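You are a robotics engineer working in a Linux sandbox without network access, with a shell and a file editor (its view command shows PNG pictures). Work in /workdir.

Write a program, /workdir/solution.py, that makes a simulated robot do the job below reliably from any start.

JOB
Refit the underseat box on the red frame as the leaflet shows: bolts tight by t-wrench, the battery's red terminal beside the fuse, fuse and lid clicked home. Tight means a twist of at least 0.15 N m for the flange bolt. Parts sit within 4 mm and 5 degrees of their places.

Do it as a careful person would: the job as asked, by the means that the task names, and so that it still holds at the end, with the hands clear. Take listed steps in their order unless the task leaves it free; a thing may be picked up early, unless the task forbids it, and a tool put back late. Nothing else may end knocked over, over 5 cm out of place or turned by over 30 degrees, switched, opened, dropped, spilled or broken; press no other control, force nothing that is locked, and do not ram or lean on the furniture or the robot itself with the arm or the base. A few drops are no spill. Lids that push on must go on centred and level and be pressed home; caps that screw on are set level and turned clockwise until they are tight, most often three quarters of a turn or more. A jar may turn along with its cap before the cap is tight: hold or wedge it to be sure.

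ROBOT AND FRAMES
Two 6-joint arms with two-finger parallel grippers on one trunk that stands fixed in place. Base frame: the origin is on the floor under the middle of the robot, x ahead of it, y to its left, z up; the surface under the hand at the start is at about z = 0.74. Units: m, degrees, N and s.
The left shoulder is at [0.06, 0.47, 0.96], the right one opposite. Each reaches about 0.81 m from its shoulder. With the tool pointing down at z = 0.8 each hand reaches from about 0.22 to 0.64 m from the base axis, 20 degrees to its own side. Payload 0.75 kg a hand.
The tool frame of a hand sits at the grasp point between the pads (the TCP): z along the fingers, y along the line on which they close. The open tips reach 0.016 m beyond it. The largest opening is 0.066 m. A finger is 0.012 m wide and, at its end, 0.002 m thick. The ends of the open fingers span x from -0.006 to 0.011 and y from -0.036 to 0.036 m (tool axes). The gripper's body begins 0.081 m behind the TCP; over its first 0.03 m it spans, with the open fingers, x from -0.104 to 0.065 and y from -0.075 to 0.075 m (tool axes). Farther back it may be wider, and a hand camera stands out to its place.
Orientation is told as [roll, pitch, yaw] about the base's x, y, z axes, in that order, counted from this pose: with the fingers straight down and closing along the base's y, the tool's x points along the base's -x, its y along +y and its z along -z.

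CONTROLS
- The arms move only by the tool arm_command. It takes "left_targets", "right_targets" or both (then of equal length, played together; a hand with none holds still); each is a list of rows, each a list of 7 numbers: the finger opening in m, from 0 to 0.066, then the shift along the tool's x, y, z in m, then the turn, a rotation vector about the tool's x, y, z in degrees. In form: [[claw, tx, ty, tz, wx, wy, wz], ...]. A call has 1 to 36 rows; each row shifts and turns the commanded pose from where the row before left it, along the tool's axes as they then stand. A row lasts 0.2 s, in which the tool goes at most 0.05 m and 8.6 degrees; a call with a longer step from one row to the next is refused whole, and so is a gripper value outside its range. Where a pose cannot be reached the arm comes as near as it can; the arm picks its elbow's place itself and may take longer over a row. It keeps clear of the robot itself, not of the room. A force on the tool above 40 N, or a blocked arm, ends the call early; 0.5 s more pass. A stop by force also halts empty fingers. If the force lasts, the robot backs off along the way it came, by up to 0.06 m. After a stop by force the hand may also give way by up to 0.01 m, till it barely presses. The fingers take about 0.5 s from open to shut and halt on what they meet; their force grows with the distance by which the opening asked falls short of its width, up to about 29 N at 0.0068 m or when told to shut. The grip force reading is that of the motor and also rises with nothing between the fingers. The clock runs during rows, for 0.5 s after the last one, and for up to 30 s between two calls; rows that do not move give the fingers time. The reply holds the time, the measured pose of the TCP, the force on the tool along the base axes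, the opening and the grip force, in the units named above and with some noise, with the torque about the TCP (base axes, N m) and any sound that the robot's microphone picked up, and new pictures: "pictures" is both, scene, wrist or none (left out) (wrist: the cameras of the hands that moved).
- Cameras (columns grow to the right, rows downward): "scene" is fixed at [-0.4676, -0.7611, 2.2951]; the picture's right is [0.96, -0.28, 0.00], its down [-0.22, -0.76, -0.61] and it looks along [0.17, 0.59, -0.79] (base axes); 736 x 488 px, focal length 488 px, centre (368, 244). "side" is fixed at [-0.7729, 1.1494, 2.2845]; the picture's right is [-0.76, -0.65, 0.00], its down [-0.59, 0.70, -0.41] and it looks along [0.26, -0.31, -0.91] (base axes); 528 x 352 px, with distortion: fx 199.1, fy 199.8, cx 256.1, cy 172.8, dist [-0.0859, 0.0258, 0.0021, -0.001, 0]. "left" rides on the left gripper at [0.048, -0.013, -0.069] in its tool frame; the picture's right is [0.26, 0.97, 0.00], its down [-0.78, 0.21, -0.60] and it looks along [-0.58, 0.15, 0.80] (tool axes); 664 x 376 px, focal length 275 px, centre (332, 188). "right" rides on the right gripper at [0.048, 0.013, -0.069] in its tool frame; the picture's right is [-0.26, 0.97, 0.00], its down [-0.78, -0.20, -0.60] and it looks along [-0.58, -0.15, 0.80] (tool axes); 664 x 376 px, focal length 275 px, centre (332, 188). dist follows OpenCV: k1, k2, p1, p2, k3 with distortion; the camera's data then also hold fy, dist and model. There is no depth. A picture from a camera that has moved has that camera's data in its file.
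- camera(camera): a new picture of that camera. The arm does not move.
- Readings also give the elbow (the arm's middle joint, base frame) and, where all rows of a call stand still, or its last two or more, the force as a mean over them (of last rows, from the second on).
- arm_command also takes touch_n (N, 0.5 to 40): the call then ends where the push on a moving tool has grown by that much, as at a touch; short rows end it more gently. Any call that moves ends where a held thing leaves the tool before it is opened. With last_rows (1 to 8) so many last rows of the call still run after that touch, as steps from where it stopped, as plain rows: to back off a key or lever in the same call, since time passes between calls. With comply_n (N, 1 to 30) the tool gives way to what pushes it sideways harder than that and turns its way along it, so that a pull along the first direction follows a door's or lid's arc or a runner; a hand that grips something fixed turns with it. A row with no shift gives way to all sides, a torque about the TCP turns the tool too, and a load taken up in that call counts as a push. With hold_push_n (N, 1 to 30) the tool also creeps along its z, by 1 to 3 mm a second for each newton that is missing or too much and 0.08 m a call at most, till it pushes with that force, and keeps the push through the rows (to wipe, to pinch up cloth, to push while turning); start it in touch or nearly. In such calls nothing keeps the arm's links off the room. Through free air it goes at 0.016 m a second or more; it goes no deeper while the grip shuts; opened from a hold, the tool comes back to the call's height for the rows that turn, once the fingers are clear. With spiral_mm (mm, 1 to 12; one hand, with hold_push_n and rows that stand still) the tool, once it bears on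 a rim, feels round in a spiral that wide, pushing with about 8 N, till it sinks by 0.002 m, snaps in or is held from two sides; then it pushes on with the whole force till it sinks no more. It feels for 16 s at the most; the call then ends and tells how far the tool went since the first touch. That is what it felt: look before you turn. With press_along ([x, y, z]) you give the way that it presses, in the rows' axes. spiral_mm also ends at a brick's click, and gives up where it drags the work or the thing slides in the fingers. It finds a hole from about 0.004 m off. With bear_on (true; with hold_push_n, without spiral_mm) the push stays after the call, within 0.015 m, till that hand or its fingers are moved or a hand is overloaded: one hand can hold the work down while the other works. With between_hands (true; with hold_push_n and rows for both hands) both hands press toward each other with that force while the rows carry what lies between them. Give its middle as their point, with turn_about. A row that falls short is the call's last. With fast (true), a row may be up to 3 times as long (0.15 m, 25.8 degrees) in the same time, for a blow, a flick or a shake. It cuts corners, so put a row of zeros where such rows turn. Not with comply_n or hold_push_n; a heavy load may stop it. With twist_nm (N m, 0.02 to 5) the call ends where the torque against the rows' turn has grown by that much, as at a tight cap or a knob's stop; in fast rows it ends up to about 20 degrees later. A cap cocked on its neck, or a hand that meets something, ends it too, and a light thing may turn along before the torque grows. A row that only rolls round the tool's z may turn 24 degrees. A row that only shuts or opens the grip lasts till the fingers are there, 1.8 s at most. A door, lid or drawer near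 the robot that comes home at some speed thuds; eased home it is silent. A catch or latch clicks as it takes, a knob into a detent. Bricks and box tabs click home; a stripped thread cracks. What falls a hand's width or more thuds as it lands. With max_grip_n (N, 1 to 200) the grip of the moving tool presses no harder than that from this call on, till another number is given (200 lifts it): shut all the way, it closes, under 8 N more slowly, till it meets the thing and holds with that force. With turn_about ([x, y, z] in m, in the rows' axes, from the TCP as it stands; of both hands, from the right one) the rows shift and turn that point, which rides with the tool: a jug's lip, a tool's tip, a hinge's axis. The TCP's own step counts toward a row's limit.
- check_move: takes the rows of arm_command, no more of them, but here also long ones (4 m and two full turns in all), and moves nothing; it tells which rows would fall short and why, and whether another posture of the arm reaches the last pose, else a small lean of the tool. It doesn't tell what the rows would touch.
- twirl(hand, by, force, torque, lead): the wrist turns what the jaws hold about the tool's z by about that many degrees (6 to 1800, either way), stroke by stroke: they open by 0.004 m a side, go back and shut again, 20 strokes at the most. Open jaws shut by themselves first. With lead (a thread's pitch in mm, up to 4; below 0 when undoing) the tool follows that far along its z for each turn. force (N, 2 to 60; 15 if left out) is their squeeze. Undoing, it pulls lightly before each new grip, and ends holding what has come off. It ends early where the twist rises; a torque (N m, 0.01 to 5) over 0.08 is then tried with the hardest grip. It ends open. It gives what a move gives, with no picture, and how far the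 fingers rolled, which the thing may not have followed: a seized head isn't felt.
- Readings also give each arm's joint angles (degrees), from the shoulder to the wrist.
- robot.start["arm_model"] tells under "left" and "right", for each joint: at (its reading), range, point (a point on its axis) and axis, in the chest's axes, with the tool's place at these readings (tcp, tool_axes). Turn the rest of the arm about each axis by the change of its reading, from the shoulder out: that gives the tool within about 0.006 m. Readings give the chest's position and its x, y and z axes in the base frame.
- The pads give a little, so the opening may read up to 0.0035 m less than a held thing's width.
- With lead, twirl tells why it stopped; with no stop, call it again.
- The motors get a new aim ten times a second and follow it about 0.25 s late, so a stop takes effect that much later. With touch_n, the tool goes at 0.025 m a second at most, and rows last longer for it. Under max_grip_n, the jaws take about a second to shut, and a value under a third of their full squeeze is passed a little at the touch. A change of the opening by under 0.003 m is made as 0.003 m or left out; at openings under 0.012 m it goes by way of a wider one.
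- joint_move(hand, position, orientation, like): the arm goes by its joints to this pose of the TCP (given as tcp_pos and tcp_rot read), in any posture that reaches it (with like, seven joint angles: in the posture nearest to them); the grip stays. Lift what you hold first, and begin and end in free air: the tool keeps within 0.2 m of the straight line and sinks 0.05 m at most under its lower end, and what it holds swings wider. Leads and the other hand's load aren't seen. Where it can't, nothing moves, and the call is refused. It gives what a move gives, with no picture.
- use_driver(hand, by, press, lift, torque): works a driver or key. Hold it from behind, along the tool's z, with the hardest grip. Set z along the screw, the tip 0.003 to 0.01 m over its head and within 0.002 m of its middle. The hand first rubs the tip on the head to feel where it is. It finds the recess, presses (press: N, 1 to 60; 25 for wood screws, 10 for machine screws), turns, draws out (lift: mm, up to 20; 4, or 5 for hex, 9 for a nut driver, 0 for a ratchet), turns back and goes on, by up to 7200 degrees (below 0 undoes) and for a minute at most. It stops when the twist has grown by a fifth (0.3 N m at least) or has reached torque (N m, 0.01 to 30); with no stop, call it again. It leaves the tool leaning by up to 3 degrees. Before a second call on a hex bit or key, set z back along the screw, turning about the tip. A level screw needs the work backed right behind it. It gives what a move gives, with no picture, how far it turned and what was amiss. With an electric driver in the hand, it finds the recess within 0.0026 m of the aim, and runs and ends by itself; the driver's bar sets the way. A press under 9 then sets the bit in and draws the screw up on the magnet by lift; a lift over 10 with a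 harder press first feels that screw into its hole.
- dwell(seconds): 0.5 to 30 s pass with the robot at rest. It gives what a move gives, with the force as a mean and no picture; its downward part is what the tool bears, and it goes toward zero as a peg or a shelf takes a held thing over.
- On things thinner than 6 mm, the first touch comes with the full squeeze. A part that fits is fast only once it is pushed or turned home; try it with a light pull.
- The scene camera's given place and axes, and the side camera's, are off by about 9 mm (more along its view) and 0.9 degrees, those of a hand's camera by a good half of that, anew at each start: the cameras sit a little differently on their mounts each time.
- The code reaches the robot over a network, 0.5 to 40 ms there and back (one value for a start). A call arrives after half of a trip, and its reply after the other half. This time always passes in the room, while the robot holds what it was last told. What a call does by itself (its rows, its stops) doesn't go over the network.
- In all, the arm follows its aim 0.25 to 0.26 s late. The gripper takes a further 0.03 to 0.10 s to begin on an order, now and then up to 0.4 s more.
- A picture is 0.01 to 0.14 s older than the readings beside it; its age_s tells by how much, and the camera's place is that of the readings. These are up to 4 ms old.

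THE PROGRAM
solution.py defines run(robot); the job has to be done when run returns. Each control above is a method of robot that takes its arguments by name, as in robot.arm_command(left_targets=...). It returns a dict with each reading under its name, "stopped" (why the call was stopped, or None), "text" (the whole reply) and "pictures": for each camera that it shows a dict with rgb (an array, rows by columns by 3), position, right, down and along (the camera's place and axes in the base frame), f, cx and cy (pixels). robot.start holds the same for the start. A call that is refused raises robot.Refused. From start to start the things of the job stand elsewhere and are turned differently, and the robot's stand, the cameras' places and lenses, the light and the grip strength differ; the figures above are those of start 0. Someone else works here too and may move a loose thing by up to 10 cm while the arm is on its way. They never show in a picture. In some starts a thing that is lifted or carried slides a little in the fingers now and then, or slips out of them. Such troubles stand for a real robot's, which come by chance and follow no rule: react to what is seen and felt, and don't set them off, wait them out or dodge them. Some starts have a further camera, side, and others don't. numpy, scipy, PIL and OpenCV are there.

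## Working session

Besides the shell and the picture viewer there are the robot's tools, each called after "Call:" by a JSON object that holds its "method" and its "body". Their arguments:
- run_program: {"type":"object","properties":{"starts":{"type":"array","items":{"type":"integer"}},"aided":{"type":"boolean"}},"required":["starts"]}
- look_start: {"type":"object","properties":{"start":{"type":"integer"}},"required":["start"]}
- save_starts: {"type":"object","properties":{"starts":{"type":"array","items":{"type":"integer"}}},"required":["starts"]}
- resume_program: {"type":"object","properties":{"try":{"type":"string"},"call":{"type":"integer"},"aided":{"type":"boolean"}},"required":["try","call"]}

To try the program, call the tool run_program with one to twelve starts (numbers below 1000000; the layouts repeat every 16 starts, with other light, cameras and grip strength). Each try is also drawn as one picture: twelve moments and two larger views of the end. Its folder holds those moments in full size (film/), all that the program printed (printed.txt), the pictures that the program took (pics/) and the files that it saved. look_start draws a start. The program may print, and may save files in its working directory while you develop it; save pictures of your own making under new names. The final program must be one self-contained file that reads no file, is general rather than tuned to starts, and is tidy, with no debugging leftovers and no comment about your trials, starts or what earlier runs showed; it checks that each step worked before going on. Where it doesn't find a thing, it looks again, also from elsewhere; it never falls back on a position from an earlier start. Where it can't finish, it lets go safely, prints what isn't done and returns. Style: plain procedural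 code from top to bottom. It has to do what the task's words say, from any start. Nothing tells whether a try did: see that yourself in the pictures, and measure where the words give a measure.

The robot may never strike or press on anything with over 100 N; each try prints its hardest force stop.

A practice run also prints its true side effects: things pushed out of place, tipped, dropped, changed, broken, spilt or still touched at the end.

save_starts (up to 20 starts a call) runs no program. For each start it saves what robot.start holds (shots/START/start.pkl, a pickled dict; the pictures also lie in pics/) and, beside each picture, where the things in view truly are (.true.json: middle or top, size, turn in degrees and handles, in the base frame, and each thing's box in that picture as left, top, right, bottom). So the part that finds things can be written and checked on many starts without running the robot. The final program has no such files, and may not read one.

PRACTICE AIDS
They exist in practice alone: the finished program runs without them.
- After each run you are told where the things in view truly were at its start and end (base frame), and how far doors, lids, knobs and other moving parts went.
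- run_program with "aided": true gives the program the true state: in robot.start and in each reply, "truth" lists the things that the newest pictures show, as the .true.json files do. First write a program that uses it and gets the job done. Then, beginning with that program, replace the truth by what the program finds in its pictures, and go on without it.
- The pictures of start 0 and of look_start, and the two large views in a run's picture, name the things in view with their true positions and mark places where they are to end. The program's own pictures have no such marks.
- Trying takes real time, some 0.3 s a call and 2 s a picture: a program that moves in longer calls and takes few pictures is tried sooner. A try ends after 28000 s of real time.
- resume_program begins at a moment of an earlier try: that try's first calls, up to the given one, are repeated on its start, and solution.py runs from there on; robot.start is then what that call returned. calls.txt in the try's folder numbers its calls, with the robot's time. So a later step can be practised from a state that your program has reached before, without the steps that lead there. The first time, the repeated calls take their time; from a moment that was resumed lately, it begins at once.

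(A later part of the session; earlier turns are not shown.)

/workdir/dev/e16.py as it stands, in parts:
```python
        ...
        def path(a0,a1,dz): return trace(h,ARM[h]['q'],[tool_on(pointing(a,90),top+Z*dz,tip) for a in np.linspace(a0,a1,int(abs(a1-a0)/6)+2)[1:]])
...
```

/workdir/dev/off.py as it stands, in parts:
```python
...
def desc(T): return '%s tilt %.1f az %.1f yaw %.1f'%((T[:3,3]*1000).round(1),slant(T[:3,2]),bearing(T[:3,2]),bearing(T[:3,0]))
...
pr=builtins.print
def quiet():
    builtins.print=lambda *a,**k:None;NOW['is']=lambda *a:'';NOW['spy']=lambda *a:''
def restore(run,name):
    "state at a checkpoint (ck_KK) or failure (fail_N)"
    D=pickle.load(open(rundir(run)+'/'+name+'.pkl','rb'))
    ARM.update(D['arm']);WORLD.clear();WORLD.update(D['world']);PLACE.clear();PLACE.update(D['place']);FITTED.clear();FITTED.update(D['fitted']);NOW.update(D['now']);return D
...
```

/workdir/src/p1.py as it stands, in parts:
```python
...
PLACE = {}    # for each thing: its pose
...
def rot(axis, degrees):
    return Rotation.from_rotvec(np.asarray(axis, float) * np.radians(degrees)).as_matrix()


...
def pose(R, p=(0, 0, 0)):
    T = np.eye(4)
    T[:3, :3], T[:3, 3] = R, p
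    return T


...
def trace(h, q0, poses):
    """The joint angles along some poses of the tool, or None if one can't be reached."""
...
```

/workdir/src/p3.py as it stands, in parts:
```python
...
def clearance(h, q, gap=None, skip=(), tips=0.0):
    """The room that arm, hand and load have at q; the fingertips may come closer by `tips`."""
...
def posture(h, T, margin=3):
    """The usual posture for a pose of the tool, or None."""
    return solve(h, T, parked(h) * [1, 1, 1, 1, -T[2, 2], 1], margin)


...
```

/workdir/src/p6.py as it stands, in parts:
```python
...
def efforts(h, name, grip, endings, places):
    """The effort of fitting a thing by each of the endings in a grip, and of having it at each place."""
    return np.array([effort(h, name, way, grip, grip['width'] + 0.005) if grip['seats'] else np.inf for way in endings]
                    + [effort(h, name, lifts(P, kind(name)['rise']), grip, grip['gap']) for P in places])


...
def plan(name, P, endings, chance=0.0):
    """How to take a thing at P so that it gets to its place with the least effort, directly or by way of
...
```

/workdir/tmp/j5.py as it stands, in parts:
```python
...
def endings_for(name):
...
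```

```bash
cd /workdir; awk '/== step 13/,/RESULT/' runs/063_start21/debug.txt | grep -v "settle" | cut -c1-230 | head -120
```

```text
== step 13 the fuse call 1319 t 2883.0 cpu 341 pics 360 12:28:38
   box [594.    1.  753.7] tilt 0.5 az 4.7 yaw -90.1 0.51 | TRUE off [-0.5  1.1  1.9] yaw -90 tilt 0
   see fuse [366.9 137.  746.7] tilt 87.4 az -40.4 yaw -41.1 0.78 | TRUE off [-1.2  1.  -0.5] yaw 139 tilt 87
   pre fuse left [386.8 120.1 759.9] tilt 177.4 az -41.1 yaw 139.6 [ 0.9 -0.5  0.1] 0.43 | TRUE off [-0.5  0.4 -0.5] yaw 139 tilt 87
   put down fuse [374.9 -19.  747. ] tilt 87.0 az 80.0 yaw 80.0
   see fuse [373.7 -18.4 747.1] tilt 86.4 az 79.7 yaw 79.2 0.94 | TRUE off [-1.2  1.3  0.2] yaw -100 tilt 87
   pre fuse left [380.4  18.2 755.7] tilt 136.6 az -100.3 yaw -100.4 [ 0.1  0.  -0.1] 0.47 | TRUE off [-1.2  1.4  0.1] yaw -100 tilt 87
   put down fuse [378.1  -2.2 740. ] tilt 0.0 az 0.0 yaw 0.0
   see fuse [377.2  -2.3 740.1] tilt 1.4 az -157.5 yaw 0.4 0.82 | TRUE off [-0.2  0.6  0.1] yaw -180 tilt 0
   pre fuse left [374.7  -2.6 780.2] tilt 158.7 az 1.7 yaw -179.8 [-0.5  0.1  0. ] 0.48 | TRUE off [-0.7  0.7  0.1] yaw -180 tilt 0
   hold fuse [ 1.6  0.  -1.1] tilt 2.0 az 174.2 yaw 0.9 0.5 0.0213 tilt 3 | TRUE off [ 0.8  2.1 -0.6] yaw -178 tilt 1
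   put down fuse [378.1  -2.2 740. ] tilt 0.0 az 0.0 yaw 0.0
   see fuse [375.7  -2.4 739.3] tilt 0.6 az 81.2 yaw 0.5 0.89 | TRUE off [-0.2  0.8 -0.7] yaw -179 tilt 0
   pre fuse left [374.2  -2.  779.5] tilt 160.1 az -1.1 yaw -179.2 [ 0.8  0.4 -0. ] 0.47 | TRUE off [ 0.5  1.2 -0.7] yaw -179 tilt 0
   hold fuse [ 1.9  1.1 -0.7] tilt 3.1 az -151.5 yaw 0.5 0.54 0.0209 tilt 3 | TRUE off [ 1.3  1.8 -1.6] yaw -178 tilt 1
   put down fuse [378.1  -2.2 740. ] tilt 0.0 az 0.0 yaw 0.0
   see fuse [375.2  -2.9 739.5] tilt 0.6 az 121.1 yaw 0.1 0.91 | TRUE off [-0.9  1.2 -0.5] yaw -180 tilt 0
   pre fuse left [373.4  -2.6 779.7] tilt 159.7 az -1.2 yaw -179.8 [ 0.3 -0.  -0.1] 0.49 | TRUE off [-0.6  1.2 -0.5] yaw -180 tilt 0
   hold fuse [ 2.4  0.4 -0.9] tilt 2.5 az -175.6 yaw 1.6 0.55 0.0209 tilt 3 | TRUE off [ 1.5  2.6 -2.1] yaw -179 tilt 1
   put down fuse [378.1  -2.2 740. ] tilt 0.0 az 0.0 yaw 0.0
   see fuse [374.5  -3.5 739.8] tilt 1.5 az -17.2 yaw -1.4 0.85 | TRUE off [-1.1  1.4 -0.2] yaw 179 tilt 0
   pre fuse left [373.9  -3.7 780. ] tilt 161.4 az -0.2 yaw 178.5 [-0.4  0.1 -0. ] 0.44 | TRUE off [-1.6  1.5 -0.2] yaw 179 tilt 0
   hold fuse [3.3 0.3 0.6] tilt 4.7 az -172.2 yaw -0.1 0.51 0.0209 tilt 4 | TRUE off [ 0.1  1.7 -0.3] yaw 179 tilt 0
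   put down fuse [378.1  -2.2 740. ] tilt 0.0 az 0.0 yaw 0.0
 ['traced', 'fit_fuse', 'fetch']
Trouble: the fuse could not be brought into a good grip
   box [594.1   1.3 753.6] tilt 0.7 az -6.8 yaw -90.3 0.51 | TRUE off [-0.3  1.2  1.8] yaw -90 tilt 0
   see fuse [375.2  -4.5 739.6] tilt 0.4 az -41.6 yaw -1.0 0.9 | TRUE off [-0.7  0.4 -0.4] yaw 179 tilt 0
   pre fuse left [373.9  -4.7 779.8] tilt 160.3 az -0.3 yaw 178.9 [-0.5  0.1 -0.1] 0.46 | TRUE off [-1.2  0.5 -0.5] yaw 179 tilt 0
   hold fuse [ 3.   0.7 -0.4] tilt 3.4 az -166.0 yaw 1.0 0.54 0.0209 tilt 3 | TRUE off [ 0.5  1.3 -1.1] yaw 178 tilt 0
   put down fuse [378.1  -2.2 740. ] tilt 0.0 az 0.0 yaw 0.0
   see fuse [374.7  -2.  740.4] tilt 1.4 az -173.4 yaw -0.4 0.9 | TRUE off [-0.7  1.   0.4] yaw -180 tilt 0
   pre fuse left [372.2  -2.1 780.6] tilt 158.6 az 0.1 yaw 179.6 [-0.1  0.7 -0. ] 0.48 | TRUE off [-0.8  1.6  0.4] yaw -180 tilt 0
   hold fuse [ 2.7 -0.1 -1. ] tilt 2.6 az 176.3 yaw -0.1 0.51 0.0209 tilt 4 | TRUE off [ 0.3  1.5 -1.1] yaw 180 tilt 1
   put down fuse [378.1  -2.2 740. ] tilt 0.0 az 0.0 yaw 0.0
   see fuse [375.6  -3.2 739.5] tilt 1.0 az -89.2 yaw 0.5 0.88 | TRUE off [-0.4  1.5 -0.5] yaw -180 tilt 0
   pre fuse left [374.   -3.9 779.7] tilt 160.0 az 3.4 yaw -179.8 [ 0.3 -0.  -0. ] 0.47 | TRUE off [-0.2  1.5 -0.5] yaw -180 tilt 0
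   hold fuse [ 2.2  0.5 -0.3] tilt 2.8 az -167.1 yaw 0.7 0.51 0.0209 tilt 3 | TRUE off [ 1.1  1.4 -1. ] yaw -179 tilt 1
   put down fuse [378.1  -2.2 740. ] tilt 0.0 az 0.0 yaw 0.0
   see fuse [377.2  -2.9 739.7] tilt 2.2 az 173.2 yaw 0.4 0.81 | TRUE off [-0.4  1.2 -0.3] yaw 179 tilt 0
   pre fuse left [374.1  -2.7 779.8] tilt 157.8 az -0.3 yaw -179.5 [ 0.1  0.3 -0. ] 0.48 | TRUE off [-0.3  1.5 -0.3] yaw 179 tilt 0
   hold fuse [ 2.   0.9 -1.1] tilt 2.0 az -128.6 yaw -0.7 0.51 0.0209 tilt 3 | TRUE off [ 1.4  1.7 -1.9] yaw 179 tilt 1
   put down fuse [378.1  -2.2 740. ] tilt 0.0 az 0.0 yaw 0.0
   see fuse [376.1  -3.5 739.9] tilt 1.8 az 175.4 yaw 0.5 0.81 | TRUE off [-0.4  0.5 -0.1] yaw -179 tilt 0
   pre fuse left [373.3  -3.4 780.1] tilt 158.2 az 0.1 yaw -179.4 [-0.4  0.4  0. ] 0.49 | TRUE off [-0.8  1.  -0. ] yaw -179 tilt 0
   hold fuse [1.1 0.7 0.1] tilt 2.0 az -146.9 yaw 0.6 0.54 0.0209 tilt 3 | TRUE off [-0.1  1.1 -0.3] yaw -180 tilt 1
   put down fuse [378.1  -2.2 740. ] tilt 0.0 az 0.0 yaw 0.0
   see fuse [377.1  -2.5 739.4] tilt 1.5 az -176.0 yaw -0.5 0.89 | TRUE off [-0.4  1.5 -0.6] yaw 179 tilt 0
   pre fuse left [374.5  -2.6 779.5] tilt 158.5 az -0.2 yaw 179.5 [-0.2 -0.1  0. ] 0.5 | TRUE off [-0.6  1.4 -0.6] yaw 179 tilt 0
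   hold fuse [ 2.8  0.6 -1.2] tilt 2.3 az -151.4 yaw -0.9 0.51 0.0209 tilt 3 | TRUE off [ 1.3  1.2 -1.3] yaw 179 tilt 0
   put down fuse [378.1  -2.2 740. ] tilt 0.0 az 0.0 yaw 0.0
 ['traced', 'fit_fuse', 'fetch']
Trouble: the fuse could not be brought into a good grip
   box [593.6   1.  753.8] tilt 0.6 az 3.5 yaw -90.1 0.49 | TRUE off [-0.8  1.   2. ] yaw -90 tilt 0
   see fuse [373.9  -3.8 739.5] tilt 0.5 az 153.6 yaw -0.4 0.9 | TRUE off [-0.3  1.3 -0.5] yaw -180 tilt 0
   pre fuse left [372.   -3.6 779.7] tilt 159.5 az -1.0 yaw 179.6 [ 0.3  0.4 -0. ] 0.49 | TRUE off [-0.   1.6 -0.5] yaw -180 tilt 0
   hold fuse [ 2.9  1.  -0.6] tilt 2.6 az -145.3 yaw 0.3 0.54 0.0209 tilt 3 | TRUE off [ 1.1  2.3 -1.6] yaw 180 tilt 0
   put down fuse [378.1  -2.2 740. ] tilt 0.0 az 0.0 yaw 0.0
   see fuse [374.3  -3.9 740.1] tilt 1.3 az 145.3 yaw -2.3 0.89 | TRUE off [0.  1.4 0.1] yaw 179 tilt 0
   pre fuse left [372.   -3.3 780.3] tilt 158.9 az -4.1 yaw 177.9 [-0.5  0.3 -0.1] 0.48 | TRUE off [-0.5  1.6  0. ] yaw 179 tilt 0
   hold fuse [ 2.2  0.3 -0.6] tilt 2.4 az -177.6 yaw 0.7 0.51 0.0209 tilt 3 | TRUE off [ 0.4  1.6 -0.6] yaw 177 tilt 0
   put down fuse [378.1  -2.2 740. ] tilt 0.0 az 0.0 yaw 0.0
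   see fuse [376.3  -1.8 739.7] tilt 1.0 az -92.0 yaw -0.6 0.87 | TRUE off [-0.7  0.9 -0.3] yaw 179 tilt 0
   pre fuse left [374.7  -2.5 779.9] tilt 159.9 az 2.2 yaw 179.1 [-0.2  0.6 -0.1] 0.47 | TRUE off [-1.   1.4 -0.4] yaw 179 tilt 0
   hold fuse [ 2.8  0.1 -1. ] tilt 2.5 az 175.3 yaw 0.7 0.52 0.0209 tilt 3 | TRUE off [ 1.   2.4 -1.7] yaw 179 tilt 0
   put down fuse [378.1  -2.2 740. ] tilt 0.0 az 0.0 yaw 0.0
   see fuse [377.   -2.  739.8] tilt 0.6 az 90.5 yaw 0.1 0.89 | TRUE off [-1.   1.2 -0.2] yaw -180 tilt 0
   pre fuse left [375.4  -1.5 780. ] tilt 160.0 az -1.7 yaw -179.7 [-0.1 -0.1 -0. ] 0.48 | TRUE off [-1.2  1.1 -0.2] yaw -180 tilt 0
   hold fuse [ 3.   0.7 -1.1] tilt 3.5 az -160.8 yaw -0.8 0.51 0.0209 tilt 4 | TRUE off [ 0.9  1.1 -0.8] yaw 179 tilt 0
   put down fuse [378.1  -2.2 740. ] tilt 0.0 az 0.0 yaw 0.0
   see fuse [375.7  -3.1 739.8] tilt 1.9 az -151.6 yaw 3.0 0.75 | TRUE off [-0.8  1.6 -0.2] yaw -178 tilt 0
   pre fuse left [373.   -3.9 779.9] tilt 158.2 az 5.1 yaw -177.3 [-0.   0.4 -0. ] 0.48 | TRUE off [-0.8  2.  -0.3] yaw -178 tilt 0
   hold fuse [ 1.4  0.2 -0.3] tilt 1.0 az -169.8 yaw 0.1 0.52 0.0209 tilt 3 | TRUE off [ 0.7  1.6 -1.1] yaw -178 tilt 0
   put down fuse [378.1  -2.2 740. ] tilt 0.0 az 0.0 yaw 0.0
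   see fuse [376.2  -3.2 739.9] tilt 0.5 az 142.0 yaw 178.6 0.88 | TRUE off [-0.9  0.9 -0.1] yaw 179 tilt 0
   pre fuse left [374.4  -3.  780.1] tilt 159.6 az -2.1 yaw 178.7 [0.1 0.1 0. ] 0.48 | TRUE off [-0.9  1.  -0.1] yaw 179 tilt 0
   hold fuse [-2.2 -0.5  0. ] tilt 3.0 az 11.5 yaw 0.6 0.52 0.0209 tilt 3 | TRUE off [ 0.4  1.7 -0. ] yaw 178 tilt 1
   put down fuse [378.3  72.1 740. ] tilt 0.0 az 0.0 yaw 0.0
 ['traced', 'fit_fuse', 'fetch']
Trouble: the fuse could not be brought into a good grip
   box [593.2   0.5 754.1] tilt 0.5 az -2.1 yaw -90.3 0.49 | TRUE off [-1.2  0.4  2.3] yaw -90 tilt 0
   see fuse [379.9  73.7 740.1] tilt 1.0 az -114.4 yaw -0.6 0.79 | TRUE off [-1.2  1.4  0.1] yaw -1 tilt 0
   pre fuse left [381.2  73.  780.3] tilt 160.4 az 176.7 yaw -0.3 [ 0.1 -0.   0. ] 0.44 | TRUE off [-1.1  1.5  0.1] yaw -1 tilt 0
   hold fuse [-1.3 -1.1 -0.8] tilt 2.7 az 35.9 yaw 0.5 0.51 0.0209 tilt 2 | TRUE off [-1.3  1.1 -0.1] yaw -1 tilt 0
   put down fuse [378.3  72.1 740. ] tilt 0.0 az 0.0 yaw 20.0
   see fuse [380.2  72.8 740.2] tilt 0.6 az -131.8 yaw 20.7 0.9 | TRUE off [-0.9  1.7  0.2] yaw 19 tilt 0
   pre fuse left [378.5  71.9 780.4] tilt 159.5 az 21.4 yaw -159.4 [-0.2 -0.1 -0.1] 0.48 | TRUE off [-1.1  1.6  0.1] yaw 19 tilt 0
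   hold fuse [ 2.1  0.3 -0.8] tilt 2.8 az -167.4 yaw -2.0 0.5 0.0209 tilt 3 | TRUE off [ 0.1  2.2 -0.7] yaw 19 tilt 0
   put down fuse [378.1  -2.2 740. ] tilt 0.0 az 0.0 yaw 0.0
   see fuse [375.1  -4.2 739.9] tilt 0.4 az -134.9 yaw 1.2 0.86 | TRUE off [-1.   0.7 -0.1] yaw 1 tilt 0
   pre fuse left [373.3  -4.4 780.1] tilt 159.7 az 2.0 yaw -178.9 [-0.3  0.1 -0.1] 0.47 | TRUE off [-1.3  0.8 -0.2] yaw 1 tilt 0
   hold fuse [ 3.   0.5 -1. ] tilt 3.3 az -174.5 yaw 1.3 0.53 0.0209 tilt 4 | TRUE off [ 0.6  1.6 -0.9] yaw 0 tilt 1
   put down fuse [378.1  -2.2 740. ] tilt 0.0 az 0.0 yaw 0.0
   see fuse [375.1  -2.1 739.5] tilt 1.5 az -127.4 yaw 177.2 0.76 | TRUE off [-0.2  1.6 -0.5] yaw -2 tilt 0
   pre fuse left [372.9  -2.8 779.7] tilt 159.1 az 0.6 yaw 176.7 [-0.2  0.4 -0.1] 0.47 | TRUE off [-0.4  2.  -0.6] yaw -2 tilt 0
   hold fuse [-2.   0.2 -0.8] tilt 1.9 az -21.0 yaw -1.0 0.51 0.0209 tilt 3 | TRUE off [ 0.5  1.5 -1. ] yaw -3 tilt 0
   hold fuse [1.4 0.1 0.5] tilt 4.1 az -175.0 yaw 2.1 0.44 0.0209 tilt 5 | TRUE off [ 0.5 -1.6 -0.3] yaw -89 tilt 4
   enter 0 0 0 [-0.6 -0.6  6.6] tilt 0.2 az 62.5 yaw 0.2 | TRUE off [-0.  -1.1 -1.2] yaw -91 tilt 1
   hold fuse [ 0.2 -0.3  0. ] tilt 0.7 az 110.5 yaw 0.2 0.36 0.0209 tilt 0 | TRUE off [ 0.  -1.  -1.2] yaw -91 tilt 1
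   press 4 [543.8  70.9 816.3] tilt 0.3 az -165.5 yaw 90.0 [-9.8, 6.6, 9.0] [-0.22, -0.25, 0.08]
   [1792 arm_command] heard: snap
   press 8 [543.7  71.1 814.6] tilt 0.2 az -116.3 yaw 90.1 [-1.9, 2.0, 17.5] [0.11, 0.02, -0.08]
== step 14 the lid call 1795 t 4106.6 cpu 589 pics 461 12:39:18
   box [593.4   1.1 753.7] tilt 0.6 az -0.7 yaw -90.2 0.51 | TRUE off [-0.9  1.1  1.9] yaw -90 tilt 0
   see lid [651.4 385.7 739.7] tilt 0.4 az 149.5 yaw -92.9 0.48 | TRUE off [ 0.4  0.8 -0.3] yaw -93 tilt 0
   pre lid left [650.4 364.8 763.1] tilt 167.7 az -3.6 yaw 177.1 [0.4 0.1 0.2] 0.46 | TRUE off [ 0.8  1.  -0.2] yaw -93 tilt 0
   hold lid [-0.4 -0.9  0.1] tilt 0.9 az 123.2 yaw 0.4 0.5 0.011 tilt 1 | TRUE off [ 0.6  1.  -0.9] yaw -92 tilt 1
   put down lid [383.5 -11.9 740. ] tilt 0.0 az 0.0 yaw 160.0
   see lid [384.4 -13.1 740.1] tilt 0.0 az 33.5 yaw 159.4 0.51 | TRUE off [-0.5  0.9  0.1] yaw 160 tilt 0
   pre lid left [367.9   2.8 759.3] tilt 145.0 az -110.7 yaw -110.6 [-0.4  0.1 -0.1] 0.49 | TRUE off [-1.  1. -0.] yaw 160 tilt 0
   hold lid [ 0.1  0.2 -0.1] tilt 1.0 az -29.2 yaw 0.2 0.51 0.011 tilt 1 | TRUE off [-1.2  1.8 -0.6] yaw 159 tilt 1
   hold lid [-0.3  3.5 -2.1] tilt 2.3 az -89.7 yaw 0.1 0.54 0.011 tilt 2 | TRUE off [-0.3  0.5 -1.2] yaw -90 tilt 1
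   press 4 [598.2 107.  858. ] tilt 0.1 az -100.6 yaw -90.5 [1.6, -2.1, 14.3] [-0.04, -0.11, -0.06]
   press 8 [598.4 106.8 857.8] tilt 0.1 az 161.5 yaw -90.5 [-7.0, 6.1, 19.3] [-0.04, -0.37, -0.06]
   press 12 [598.1 106.6 857.3] tilt 0.2 az -174.7 yaw -90.4 [4.0, -5.2, 26.8] [0.27, 0.15, 0.09]
   press 16 [598.5 106.9 857.4] tilt 0.2 az -169.4 yaw -90.4 [-5.5, 3.8, 32.3] [0.11, -0.15, 0.05]
 ['traced', 'fit_lid', 'press_home']
Trouble: the lid does not click home
   put down lid [383.5 -11.9 740. ] tilt 0.0 az 0.0 yaw 160.0
   box [594.1   0.7 753.8] tilt 0.6 az -2.4 yaw -90.1 0.48 | TRUE off [-0.3  0.7  2. ] yaw -90 tilt 0
```

```bash
cd /workdir; awk '/== step 5/,/== step 6/' runs/063_start0/debug.txt | grep -v "settle" | cut -c1-200 | head -70; ls runs/063_start0/*.pkl runs/063_start21/*.pkl
```

```text
== step 5 starting bolt 3 call 426 t 925.5 cpu 179 pics 148 12:08:55
   ring [ 0.4 -1.  -0.9] 0.5
   see bolt 3 [388.9 483.  754.8] tilt 99.9 az -108.4 yaw 83.0 0.55 | TRUE off [ 1.1 -0.5 -0.1] yaw -108 tilt 100
   see battery [544.9 351.6 739.9] tilt 0.2 az -120.3 yaw -114.1 0.45 | TRUE off [ 0.8 -0.5 -3.7] yaw -114 tilt 0
   see lid [597.8 505.  740.8] tilt 0.0 az -176.5 yaw 169.1 0.42 | TRUE off [ 0.9 -1.   0.8] yaw 169 tilt 0
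   pre bolt 3 left [386.  474.4 765.2] tilt 140.1 az 71.6 yaw -108.4 [ 0.2 -0.  -0.1] 0.31 | TRUE off [ 1.3 -0.6 -0.1] yaw -108 tilt 100
   hold bolt 3 [-0.1  0.1 -0.2] tilt 4.4 az -175.2 yaw -0.0 0.33 0.0126 tilt 95 | TRUE off [ 1.3 -0.  -0.4] yaw -136 tilt 100
   put down bolt 3 [285.  464.6 747.8] tilt 106.0 az -80.0 yaw 100.0
   see bolt 3 [279.7 465.3 746.7] tilt 104.5 az -76.0 yaw 37.5 0.55 | TRUE off [ 1.6  0.7 -0.2] yaw -138 tilt 107
   pre bolt 3 left [282.1 455.7 756.3] tilt 135.5 az 104.0 yaw -76.0 [ 0.1 -0.8 -0.1] 0.32 | TRUE off [ 1.7 -0.1 -0.3] yaw -138 tilt 107
   hold bolt 3 [-0.1  0.3 -0.9] tilt 3.2 az -24.1 yaw 0.1 0.37 0.0126 tilt 107 | TRUE off [1.1 0.7 0.3] yaw -138 tilt 106
   put down bolt 3 [285.  464.6 747.8] tilt 106.0 az -80.0 yaw 100.0
   see bolt 3 [282.8 464.5 746.3] tilt 103.4 az -76.8 yaw 35.4 0.57 | TRUE off [ 0.7 -0.1 -0.6] yaw -142 tilt 106
   pre bolt 3 left [285.1 455.  756.1] tilt 136.6 az 103.2 yaw -76.8 [-0.5  0.9  0. ] 0.34 | TRUE off [ 0.3  0.8 -0.6] yaw -142 tilt 106
   hold bolt 3 [-0.6 -0.2 -0.3] tilt 0.9 az 65.1 yaw -0.0 0.38 0.0126 tilt 103 | TRUE off [ 0.7  1.4 -0.8] yaw -142 tilt 105
   hold bolt 3 [ 0.1 -0.1  0.2] tilt 4.2 az 177.5 yaw 0.0 0.43 0.0126 tilt 4 | TRUE off [ 0.7 -0.5 -1. ] yaw -166 tilt 2
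   put down bolt 3 [285.  464.6 747.8] tilt 106.0 az -80.0 yaw 100.0
   see bolt 3 [286.2 464.5 747. ] tilt 106.9 az -80.5 yaw 35.7 0.55 | TRUE off [ 1.1 -0.1  0.1] yaw -144 tilt 107
   pre bolt 3 left [287.9 454.3 756.1] tilt 133.1 az 99.5 yaw -80.5 [-0.4  0.3 -0.1] 0.33 | TRUE off [0.7 0.2 0. ] yaw -144 tilt 107
   hold bolt 3 [ 0.1  0.1 -0.3] tilt 1.4 az -96.2 yaw -0.0 0.39 0.0126 tilt 106 | TRUE off [ 0.7  0.5 -0.3] yaw -145 tilt 106
   put down bolt 3 [285.  464.6 747.8] tilt 106.0 az -80.0 yaw 100.0
   see bolt 3 [283.8 464.4 746.9] tilt 104.8 az -74.7 yaw 41.2 0.49 | TRUE off [ 0.7 -0.1  0. ] yaw -143 tilt 106
   pre bolt 3 left [286.5 454.9 756.4] tilt 135.2 az 105.3 yaw -74.7 [-0.1 -0.5 -0.1] 0.32 | TRUE off [ 0.6 -0.6 -0.1] yaw -143 tilt 106
   hold bolt 3 [ 0.2  0.1 -0.6] tilt 2.6 az -75.6 yaw 0.0 0.4 0.0126 tilt 105 | TRUE off [0.6 0.7 0.1] yaw -143 tilt 106
   put down bolt 3 [285.  464.6 747.8] tilt 106.0 az -80.0 yaw 100.0
   see bolt 3 [283.5 464.6 747.1] tilt 103.3 az -77.7 yaw 37.0 0.57 | TRUE off [0.4 0.1 0.2] yaw -143 tilt 106
   pre bolt 3 left [285.6 455.2 756.8] tilt 136.7 az 102.3 yaw -77.7 [ 0.4 -0.9 -0.1] 0.31 | TRUE off [ 0.8 -0.8  0.1] yaw -143 tilt 106
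   hold bolt 3 [-0.3  0.2 -0.8] tilt 0.4 az 47.7 yaw -0.0 0.38 0.0126 tilt 103 | TRUE off [ 1.9 -0.7 -0.7] yaw -145 tilt 105
   hold bolt 3 [ 0.2 -0.  -0.5] tilt 1.3 az -115.0 yaw -0.0 0.45 0.0126 tilt 1 | TRUE off [ 0.6  0.5 -0.3] yaw -164 tilt 2
   put down bolt 3 [285.  464.6 747.8] tilt 106.0 az -80.0 yaw 100.0
 ['traced', 'start_bolt', 'fetch']
Trouble: the bolt 3 could not be brought into a good grip
   ring [ 0.6 -0.8 -1. ] 0.51
   see bolt 3 [284.5 464.7 747. ] tilt 103.2 az -77.3 yaw 35.6 0.55 | TRUE off [0.4 0.2 0.1] yaw -142 tilt 107
   pre bolt 3 left [286.6 455.3 756.8] tilt 136.8 az 102.7 yaw -77.3 [-0.  -0.7 -0.1] 0.33 | TRUE off [ 0.4 -0.5  0. ] yaw -142 tilt 107
   hold bolt 3 [-0.   0.3 -0.6] tilt 1.7 az -89.0 yaw 0.0 0.41 0.0126 tilt 103 | TRUE off [ 0.8  0.2 -0.1] yaw -147 tilt 103
   put down bolt 3 [285.  464.6 747.8] tilt 106.0 az -80.0 yaw 100.0
   see bolt 3 [283.7 464.8 746.6] tilt 104.3 az -78.5 yaw 34.4 0.57 | TRUE off [ 0.7  0.2 -0.2] yaw -143 tilt 106
   pre bolt 3 left [285.7 455.1 756.2] tilt 135.7 az 101.5 yaw -78.5 [ 0.   0.1 -0. ] 0.33 | TRUE off [ 0.7  0.4 -0.3] yaw -143 tilt 106
   hold bolt 3 [-0.2 -0.1 -0.3] tilt 2.4 az 58.9 yaw -0.0 0.37 0.0126 tilt 105 | TRUE off [ 0.7  0.3 -0.4] yaw -143 tilt 106
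   hold bolt 3 [-0.   0.4  0. ] tilt 3.0 az -104.6 yaw -0.0 0.44 0.0126 tilt 3 | TRUE off [ 1.2 -0.1 -0.7] yaw -165 tilt 1
   put down bolt 3 [285.  464.6 747.8] tilt 106.0 az -80.0 yaw 100.0
   see bolt 3 [283.6 465.5 746.9] tilt 108.1 az -79.4 yaw 39.5 0.56 | TRUE off [ 1.5 -0.   0.1] yaw -142 tilt 107
   pre bolt 3 left [285.6 455.2 755.9] tilt 131.9 az 100.6 yaw -79.4 [-0.3  0.2 -0. ] 0.33 | TRUE off [1.3 0.1 0.1] yaw -142 tilt 107
   hold bolt 3 [ 0.5 -0.2 -0.4] tilt 3.1 az 153.3 yaw 0.1 0.38 0.0126 tilt 105 | TRUE off [1.2 1.1 0. ] yaw -143 tilt 105
   hold bolt 3 [-0.1  0.2  0. ] tilt 1.7 az -128.6 yaw -0.0 0.48 0.0126 tilt 2 | TRUE off [ 0.5  0.  -1. ] yaw -166 tilt 0
   put down bolt 3 [285.  464.6 747.8] tilt 106.0 az -80.0 yaw 100.0
   see bolt 3 [285.2 463.6 746.7] tilt 104.1 az -80.7 yaw 33.6 0.56 | TRUE off [ 1.1  0.1 -0.2] yaw -143 tilt 107
   pre bolt 3 left [286.7 454.  756.3] tilt 135.9 az 99.3 yaw -80.7 [ 0.3  0.1 -0.1] 0.34 | TRUE off [ 1.4  0.2 -0.3] yaw -143 tilt 107
   hold bolt 3 [ 0.3  0.2 -0.6] tilt 1.2 az -21.7 yaw 0.0 0.37 0.0126 tilt 105 | TRUE off [ 1.1  1.2 -0.4] yaw -143 tilt 106
   put down bolt 3 [285.  464.6 747.8] tilt 106.0 az -80.0 yaw 100.0
   see bolt 3 [284.1 464.9 746.9] tilt 102.1 az -75.9 yaw 34.3 0.55 | TRUE off [1.  0.4 0.1] yaw -143 tilt 106
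   pre bolt 3 left [286.5 455.7 756.9] tilt 137.9 az 104.1 yaw -75.9 [ 0.3 -0.8 -0.1] 0.34 | TRUE off [ 1.4 -0.5 -0. ] yaw -143 tilt 106
   hold bolt 3 [-0.7 -0.  -0.6] tilt 0.3 az -154.7 yaw -0.0 0.41 0.0126 tilt 102 | TRUE off [ 1.2 -0.7  0.1] yaw -149 tilt 103
   hold bolt 3 [-0.   0.1 -0.2] tilt 1.7 az -99.4 yaw -0.0 0.44 0.0126 tilt 2 | TRUE off [ 0.8 -0.2 -0.8] yaw -160 tilt 2
   put down bolt 3 [285.  464.6 747.8] tilt 106.0 az -80.0 yaw 100.0
   see bolt 3 [285.2 465.1 746.8] tilt 103.8 az -81.2 yaw 30.7 0.55 | TRUE off [ 1.2  0.5 -0.1] yaw -144 tilt 107
   pre bolt 3 left [286.7 455.4 756.5] tilt 136.2 az 98.8 yaw -81.2 [-0.2 -0.1 -0.1] 0.34 | TRUE off [ 0.9  0.4 -0.2] yaw -144 tilt 107
   hold bolt 3 [-0.2 -0.   0.1] tilt 4.1 az -172.6 yaw -0.0 0.39 0.0126 tilt 99 | TRUE off [0.9 0.6 0.1] yaw -156 tilt 98
   put down bolt 3 [285.  464.6 747.8] tilt 106.0 az -80.0 yaw 100.0
 ['traced', 'start_bolt', 'fetch']
Trouble: the bolt 3 could not be brought into a good grip
   ring [ 0.6 -0.8 -1.1] 0.53
   see bolt 3 [285.4 463.9 746.6] tilt 104.6 az -81.0 yaw 33.1 0.56 | TRUE off [ 1.4  0.4 -0.3] yaw -145 tilt 106
   pre bolt 3 left [287.  454.1 756.1] tilt 135.4 az 99.0 yaw -81.0 [-0.1  0.2 -0. ] 0.34 | TRUE off [ 1.3  0.6 -0.3] yaw -145 tilt 106
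   hold bolt 3 [-0.2 -0.1 -0.7] tilt 0.8 az -160.2 yaw -0.0 0.41 0.0126 tilt 104 | TRUE off [0.5 1.1 0.1] yaw -149 tilt 104
   hold bolt 3 [-0.1  0.1  0.1] tilt 0.6 az -101.9 yaw -0.0 0.46 0.0126 tilt 0 | TRUE off [ 0.6 -0.5 -1.4] yaw -162 tilt 1
   enter 0 0 0 [ 0.5 -0.3  1.2] tilt 0.3 az 137.4 yaw -0.1 | TRUE off [ 0.5 -0.6 -0.4] yaw -162 tilt 2
   turned [ 0.4 -0.5 -1.7] tilt 0.2 az 177.6 yaw -54.9 | TRUE off [ 0.5 -0.6 -2.3] yaw 159 tilt 0
   started [ 0.   0.1 -0.3] tilt 3.1 az -168.2 yaw 39.9 0.31 | TRUE off [ 0.1 -0.  -0.9] yaw 159 tilt 0
runs/063_start0/ck_00.pkl
runs/063_start0/ck_01.pkl
runs/063_start0/ck_02.pkl
runs/063_start0/ck_03.pkl
runs/063_start0/ck_04.pkl
runs/063_start0/ck_05.pkl
runs/063_start0/ck_06.pkl
runs/063_start0/ck_07.pkl
runs/063_start0/ck_08.pkl
runs/063_start0/ck_09.pkl
runs/063_start0/ck_10.pkl
runs/063_start0/ck_11.pkl
runs/063_start0/ck_12.pkl
runs/063_start0/ck_13.pkl
runs/063_start0/ck_14.pkl
runs/063_start0/fail_554.pkl
runs/063_start0/fail_684.pkl
runs/063_start0/log.pkl
runs/063_start21/ck_00.pkl
runs/063_start21/ck_01.pkl
runs/063_start21/ck_02.pkl
runs/063_start21/ck_03.pkl
runs/063_start21/ck_04.pkl
runs/063_start21/ck_05.pkl
runs/063_start21/ck_06.pkl
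runs/063_start21/ck_07.pkl
runs/063_start21/ck_08.pkl
runs/063_start21/ck_09.pkl
runs/063_start21/ck_10.pkl
runs/063_start21/ck_11.pkl
runs/063_start21/ck_12.pkl
runs/063_start21/ck_13.pkl
runs/063_start21/ck_14.pkl
runs/063_start21/fail_1246.pkl
runs/063_start21/fail_1440.pkl
runs/063_start21/fail_154.pkl
runs/063_start21/fail_1570.pkl
runs/063_start21/fail_1699.pkl
runs/063_start21/fail_1856.pkl
runs/063_start21/log.pkl
```

```bash
cd /workdir; sed -n 80,140p dev/off.py; cat tmp/j5.py
```

```text
def grid(im,res,step=0.01,c=(0,0),sg=(1,1)):
    im=im.copy();H,W=im.shape[:2]
    us=[[(int(round((k*step-c[ax])*sg[ax]/res+(N-1)/2)),k) for k in range(-200,200)] for ax,N in((0,W),(1,H))]
    for ax,N in((0,W),(1,H)):
        us[ax]=[(u,k) for u,k in us[ax] if 0<=u<N]
        for u,k in us[ax]:
            if k%2==0: cv2.putText(im,str(int(round(k*step*1000))),(u-10,12) if ax==0 else (2,u+4),0,0.35,(0,255,255),1)
    for u,_ in us[0]:
        for w,_ in us[1]: im[w,u]=(0,255,0)
    return im
import builtins
pr=builtins.print
def quiet():
    builtins.print=lambda *a,**k:None;NOW['is']=lambda *a:'';NOW['spy']=lambda *a:''
def restore(run,name):
    "state at a checkpoint (ck_KK) or failure (fail_N)"
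    D=pickle.load(open(rundir(run)+'/'+name+'.pkl','rb'))
    ARM.update(D['arm']);WORLD.clear();WORLD.update(D['world']);PLACE.clear();PLACE.update(D['place']);FITTED.clear();FITTED.update(D['fitted']);NOW.update(D['now']);return D
def topview(x=(0.15,0.8),y=(-0.7,0.7),res=0.001,extra=(),out='/workdir/tmp/a.png'):
    xs,ys=np.arange(x[1],x[0],-res),np.arange(y[1],y[0],-res);im=np.zeros((len(xs),len(ys),3),np.uint8)+30
    for name,bl in WORLD.items():
        for b in bl:
            from scipy.spatial import HalfspaceIntersection
            c=np.linalg.lstsq(b[:3,:3],(b[:3,3]-b[3:,3])/2,rcond=None)[0]
            P=HalfspaceIntersection(b*[1,1,1,-1],c).intersections
            uv=np.int32(np.c_[(y[1]-P[:,1])/res,(x[1]-P[:,0])/res]);cv2.polylines(im,[cv2.convexHull(uv)],True,(int(min(255,80+(P[:,2].max()-0.74)*1500)),200,200))
    for P,col in extra:
        for p in P: cv2.circle(im,(int((y[1]-p[1])/res),int((x[1]-p[0])/res)),1,col,-1)
    cv2.imwrite(out,im[:,:,::-1])
import sys;sys.path.insert(0,'/workdir/dev')
from off import *
import off
quiet()
RUNS={0:'042_start0',1:'060_start1',2:'060_start2',3:'061_start3',4:'060_start4',5:'060_start5',6:'060_start6',7:'061_start7',8:'061_start8',9:'061_start9',10:'060_start10',11:'061_start11',12:'061_start12',13:'060_start13',14:'061_start14',15:'061_start15'}
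def endings_for(name):
    B=PLACE['box']
    if name in BOLTS:
        seat=shift(hole('box',BOLTS.index(name),COLLAR_TOP)+0.0048*Z)
        stages = (0, 0), (0, 20), (0, 40), (0.03, 40), (0.03, 20), (0.03, 0)
        return [[up(z) @ seat @ pose(rz(yaw - turn)) for z, turn in stages] for yaw in range(0, 360, 15)],seat
    if name=='battery':
        seat=B @ shift(np.array([-111.9, 0, 4.4]) * MM);return [lifts(up(0.015) @ seat, 0.1)],seat
    if name=='fuse':
        e=[lifts(B @ pose(rz(yaw), (SOCKET - 14 * Z) * MM), 0.06) for yaw in (0, 180)];return e,up(-0.003)@e[0][0]
    if name=='lid':
        seat=B @ shift(np.array([-107, 0, 99.5]) * MM);return [lifts(seat, 0.04)],seat
    if name=='box':
        seat = level(PLACE['frame']) @ up(BOX_RISE * MM);return [lifts(up(0.02) @ seat, 0.125)],seat
def setup(k):
    restore(RUNS[k],'ck_01');NOW.setdefault('tried',[]);NOW.setdefault('missed',[]);NOW['limit']=STALL
    for h in HANDS: ARM[h]['q']=parked(h);hold(h)
    for n,P in list(PLACE.items()): put(n,P)
def chain_of(name,endings,P):
    out=[]
    for leg in range(6):
        h,how,T,places,left=plan(name,P,endings)
        hz=hazard(name,T,how['gap']);sl=slide(h,name,P,T)
        c=efforts(h,name,how,endings,places);k=(c+left).argmin()
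        out.append('%s%s%s c%.1f'%(h[0],' hz%.1f'%hz if hz>0.5 else '',' slide%d'%len(sl) if sl else '',c[k]))
        if k<len(endings): return out
        P=places[k-len(endings)];put(name,P);out.append('(%d,%d,%d)'%tuple(P[:3,3]*1000))
    return out+['LOOP']
if __name__=='__main__':
  for k in map(int,sys.argv[1:]):
    setup(k);pr('layout',k,'frame',(PLACE['frame'][:2,3]*1000).round())
    for name in ['box']+BOLTS+['battery','fuse','lid']:
        e,seat=endings_for(name);t=time.time()
        try: r=' '.join(chain_of(name,e,PLACE[name]))
        except Failed as x: r='FAILED'
        pr('  ',name,r,'%.0fs'%(time.time()-t),flush=True)
        put(name,seat);FITTED.add(name)
```

```bash
cd /workdir; cat > tmp/m1.py <<'E'
import sys;sys.path.insert(0,'/workdir/dev');sys.path.insert(0,'/workdir/tmp')
from off import *
quiet()
exec(open('/workdir/tmp/j5.py').read().split("RUNS=")[1].split('\n',1)[1].split("if __name__")[0])
for run,f,name in (('063_start0','fail_554','bolt 3'),('063_start21','fail_1440','fuse')):
    restore(run,f)
    e,seat=endings_for(name)
    h,how,T,places,left=plan(name,PLACE[name],e)
    c=efforts(h,name,how,e,places)
    pr(name,h,desc(how['tool']),how['dislike'],c[:len(e)].round(1),'best place',(c+left)[len(e):].min())
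    for ax,nm in ((Y,'y'),(X,'x')):
      for d in (-4,-2,-1,1,2,4):
        c2=efforts(h,name,dict(how,tool=pose(rot(ax,d))@how['tool']),e,[])
        pr('  ',nm,d,c2[np.isfinite(c[:len(e)])|np.isfinite(c2)].round(1))
    k=c[:len(e)].argmin();tools=[P@how['tool'] for P in e[k]];q=posture(h,tools[0]);qs=[q]+trace(h,q,tools[1:])
    for q in qs: pr(q.round(0),clearance(h,q,how['width']+0.005,(name,'other arm','load'),0.002).round(4))
E
export OMP_NUM_THREADS=1; python tmp/m1.py
```

```text
bolt 3 left [-11.7   0.    7.2] tilt 120.0 az 0.0 yaw 0.0 0.7111111111111111 [inf inf inf inf inf inf inf inf inf inf inf inf inf inf inf inf inf inf inf inf inf inf inf  7.] best place 11.535514728302923
   y -4 [inf]
   y -2 [inf]
   y -1 [6.9]
   y 1 [6.9]
   y 2 [inf]
   y 4 [inf]
   x -4 [inf]
   x -2 [inf]
   x -1 [inf]
   x 1 [6.8]
   x 2 [6.6]
   x 4 [6.3]
[-73.  61.  44.  65.  56.  93.] 0.0042
[-68.  50.  67.  76.  30.  90.] 0.0042
[-62.  45.  75.  94.   6.  84.] 0.0041
[-62.  42.  75.  61.   7. 118.] 0.025
[-68.  47.  66.  70.  31.  96.] 0.0331
[-73.  59.  43.  63.  57.  97.] 0.0331
fuse left [-1.6  0.  40.2] tilt 160.0 az 0.0 yaw 180.0 0.07901234567901234 [0.4 inf] best place 3.6063422770071796
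   y -4 [0.2]
   y -2 [0.2]
   y -1 [0.3]
   y 1 [inf]
   y 2 [inf]
   y 4 [inf]
   x -4 [inf]
   x -2 [inf]
   x -1 [inf]
   x 1 [0.2]
   x 2 [0.2]
   x 4 [1.4]
[-33.  56.  41. -20.  71.  57.] 0.0069
[-33.  55.  37. -20.  75.  55.] 0.0163
[-33.  55.  31. -19.  81.  54.] 0.0329
```

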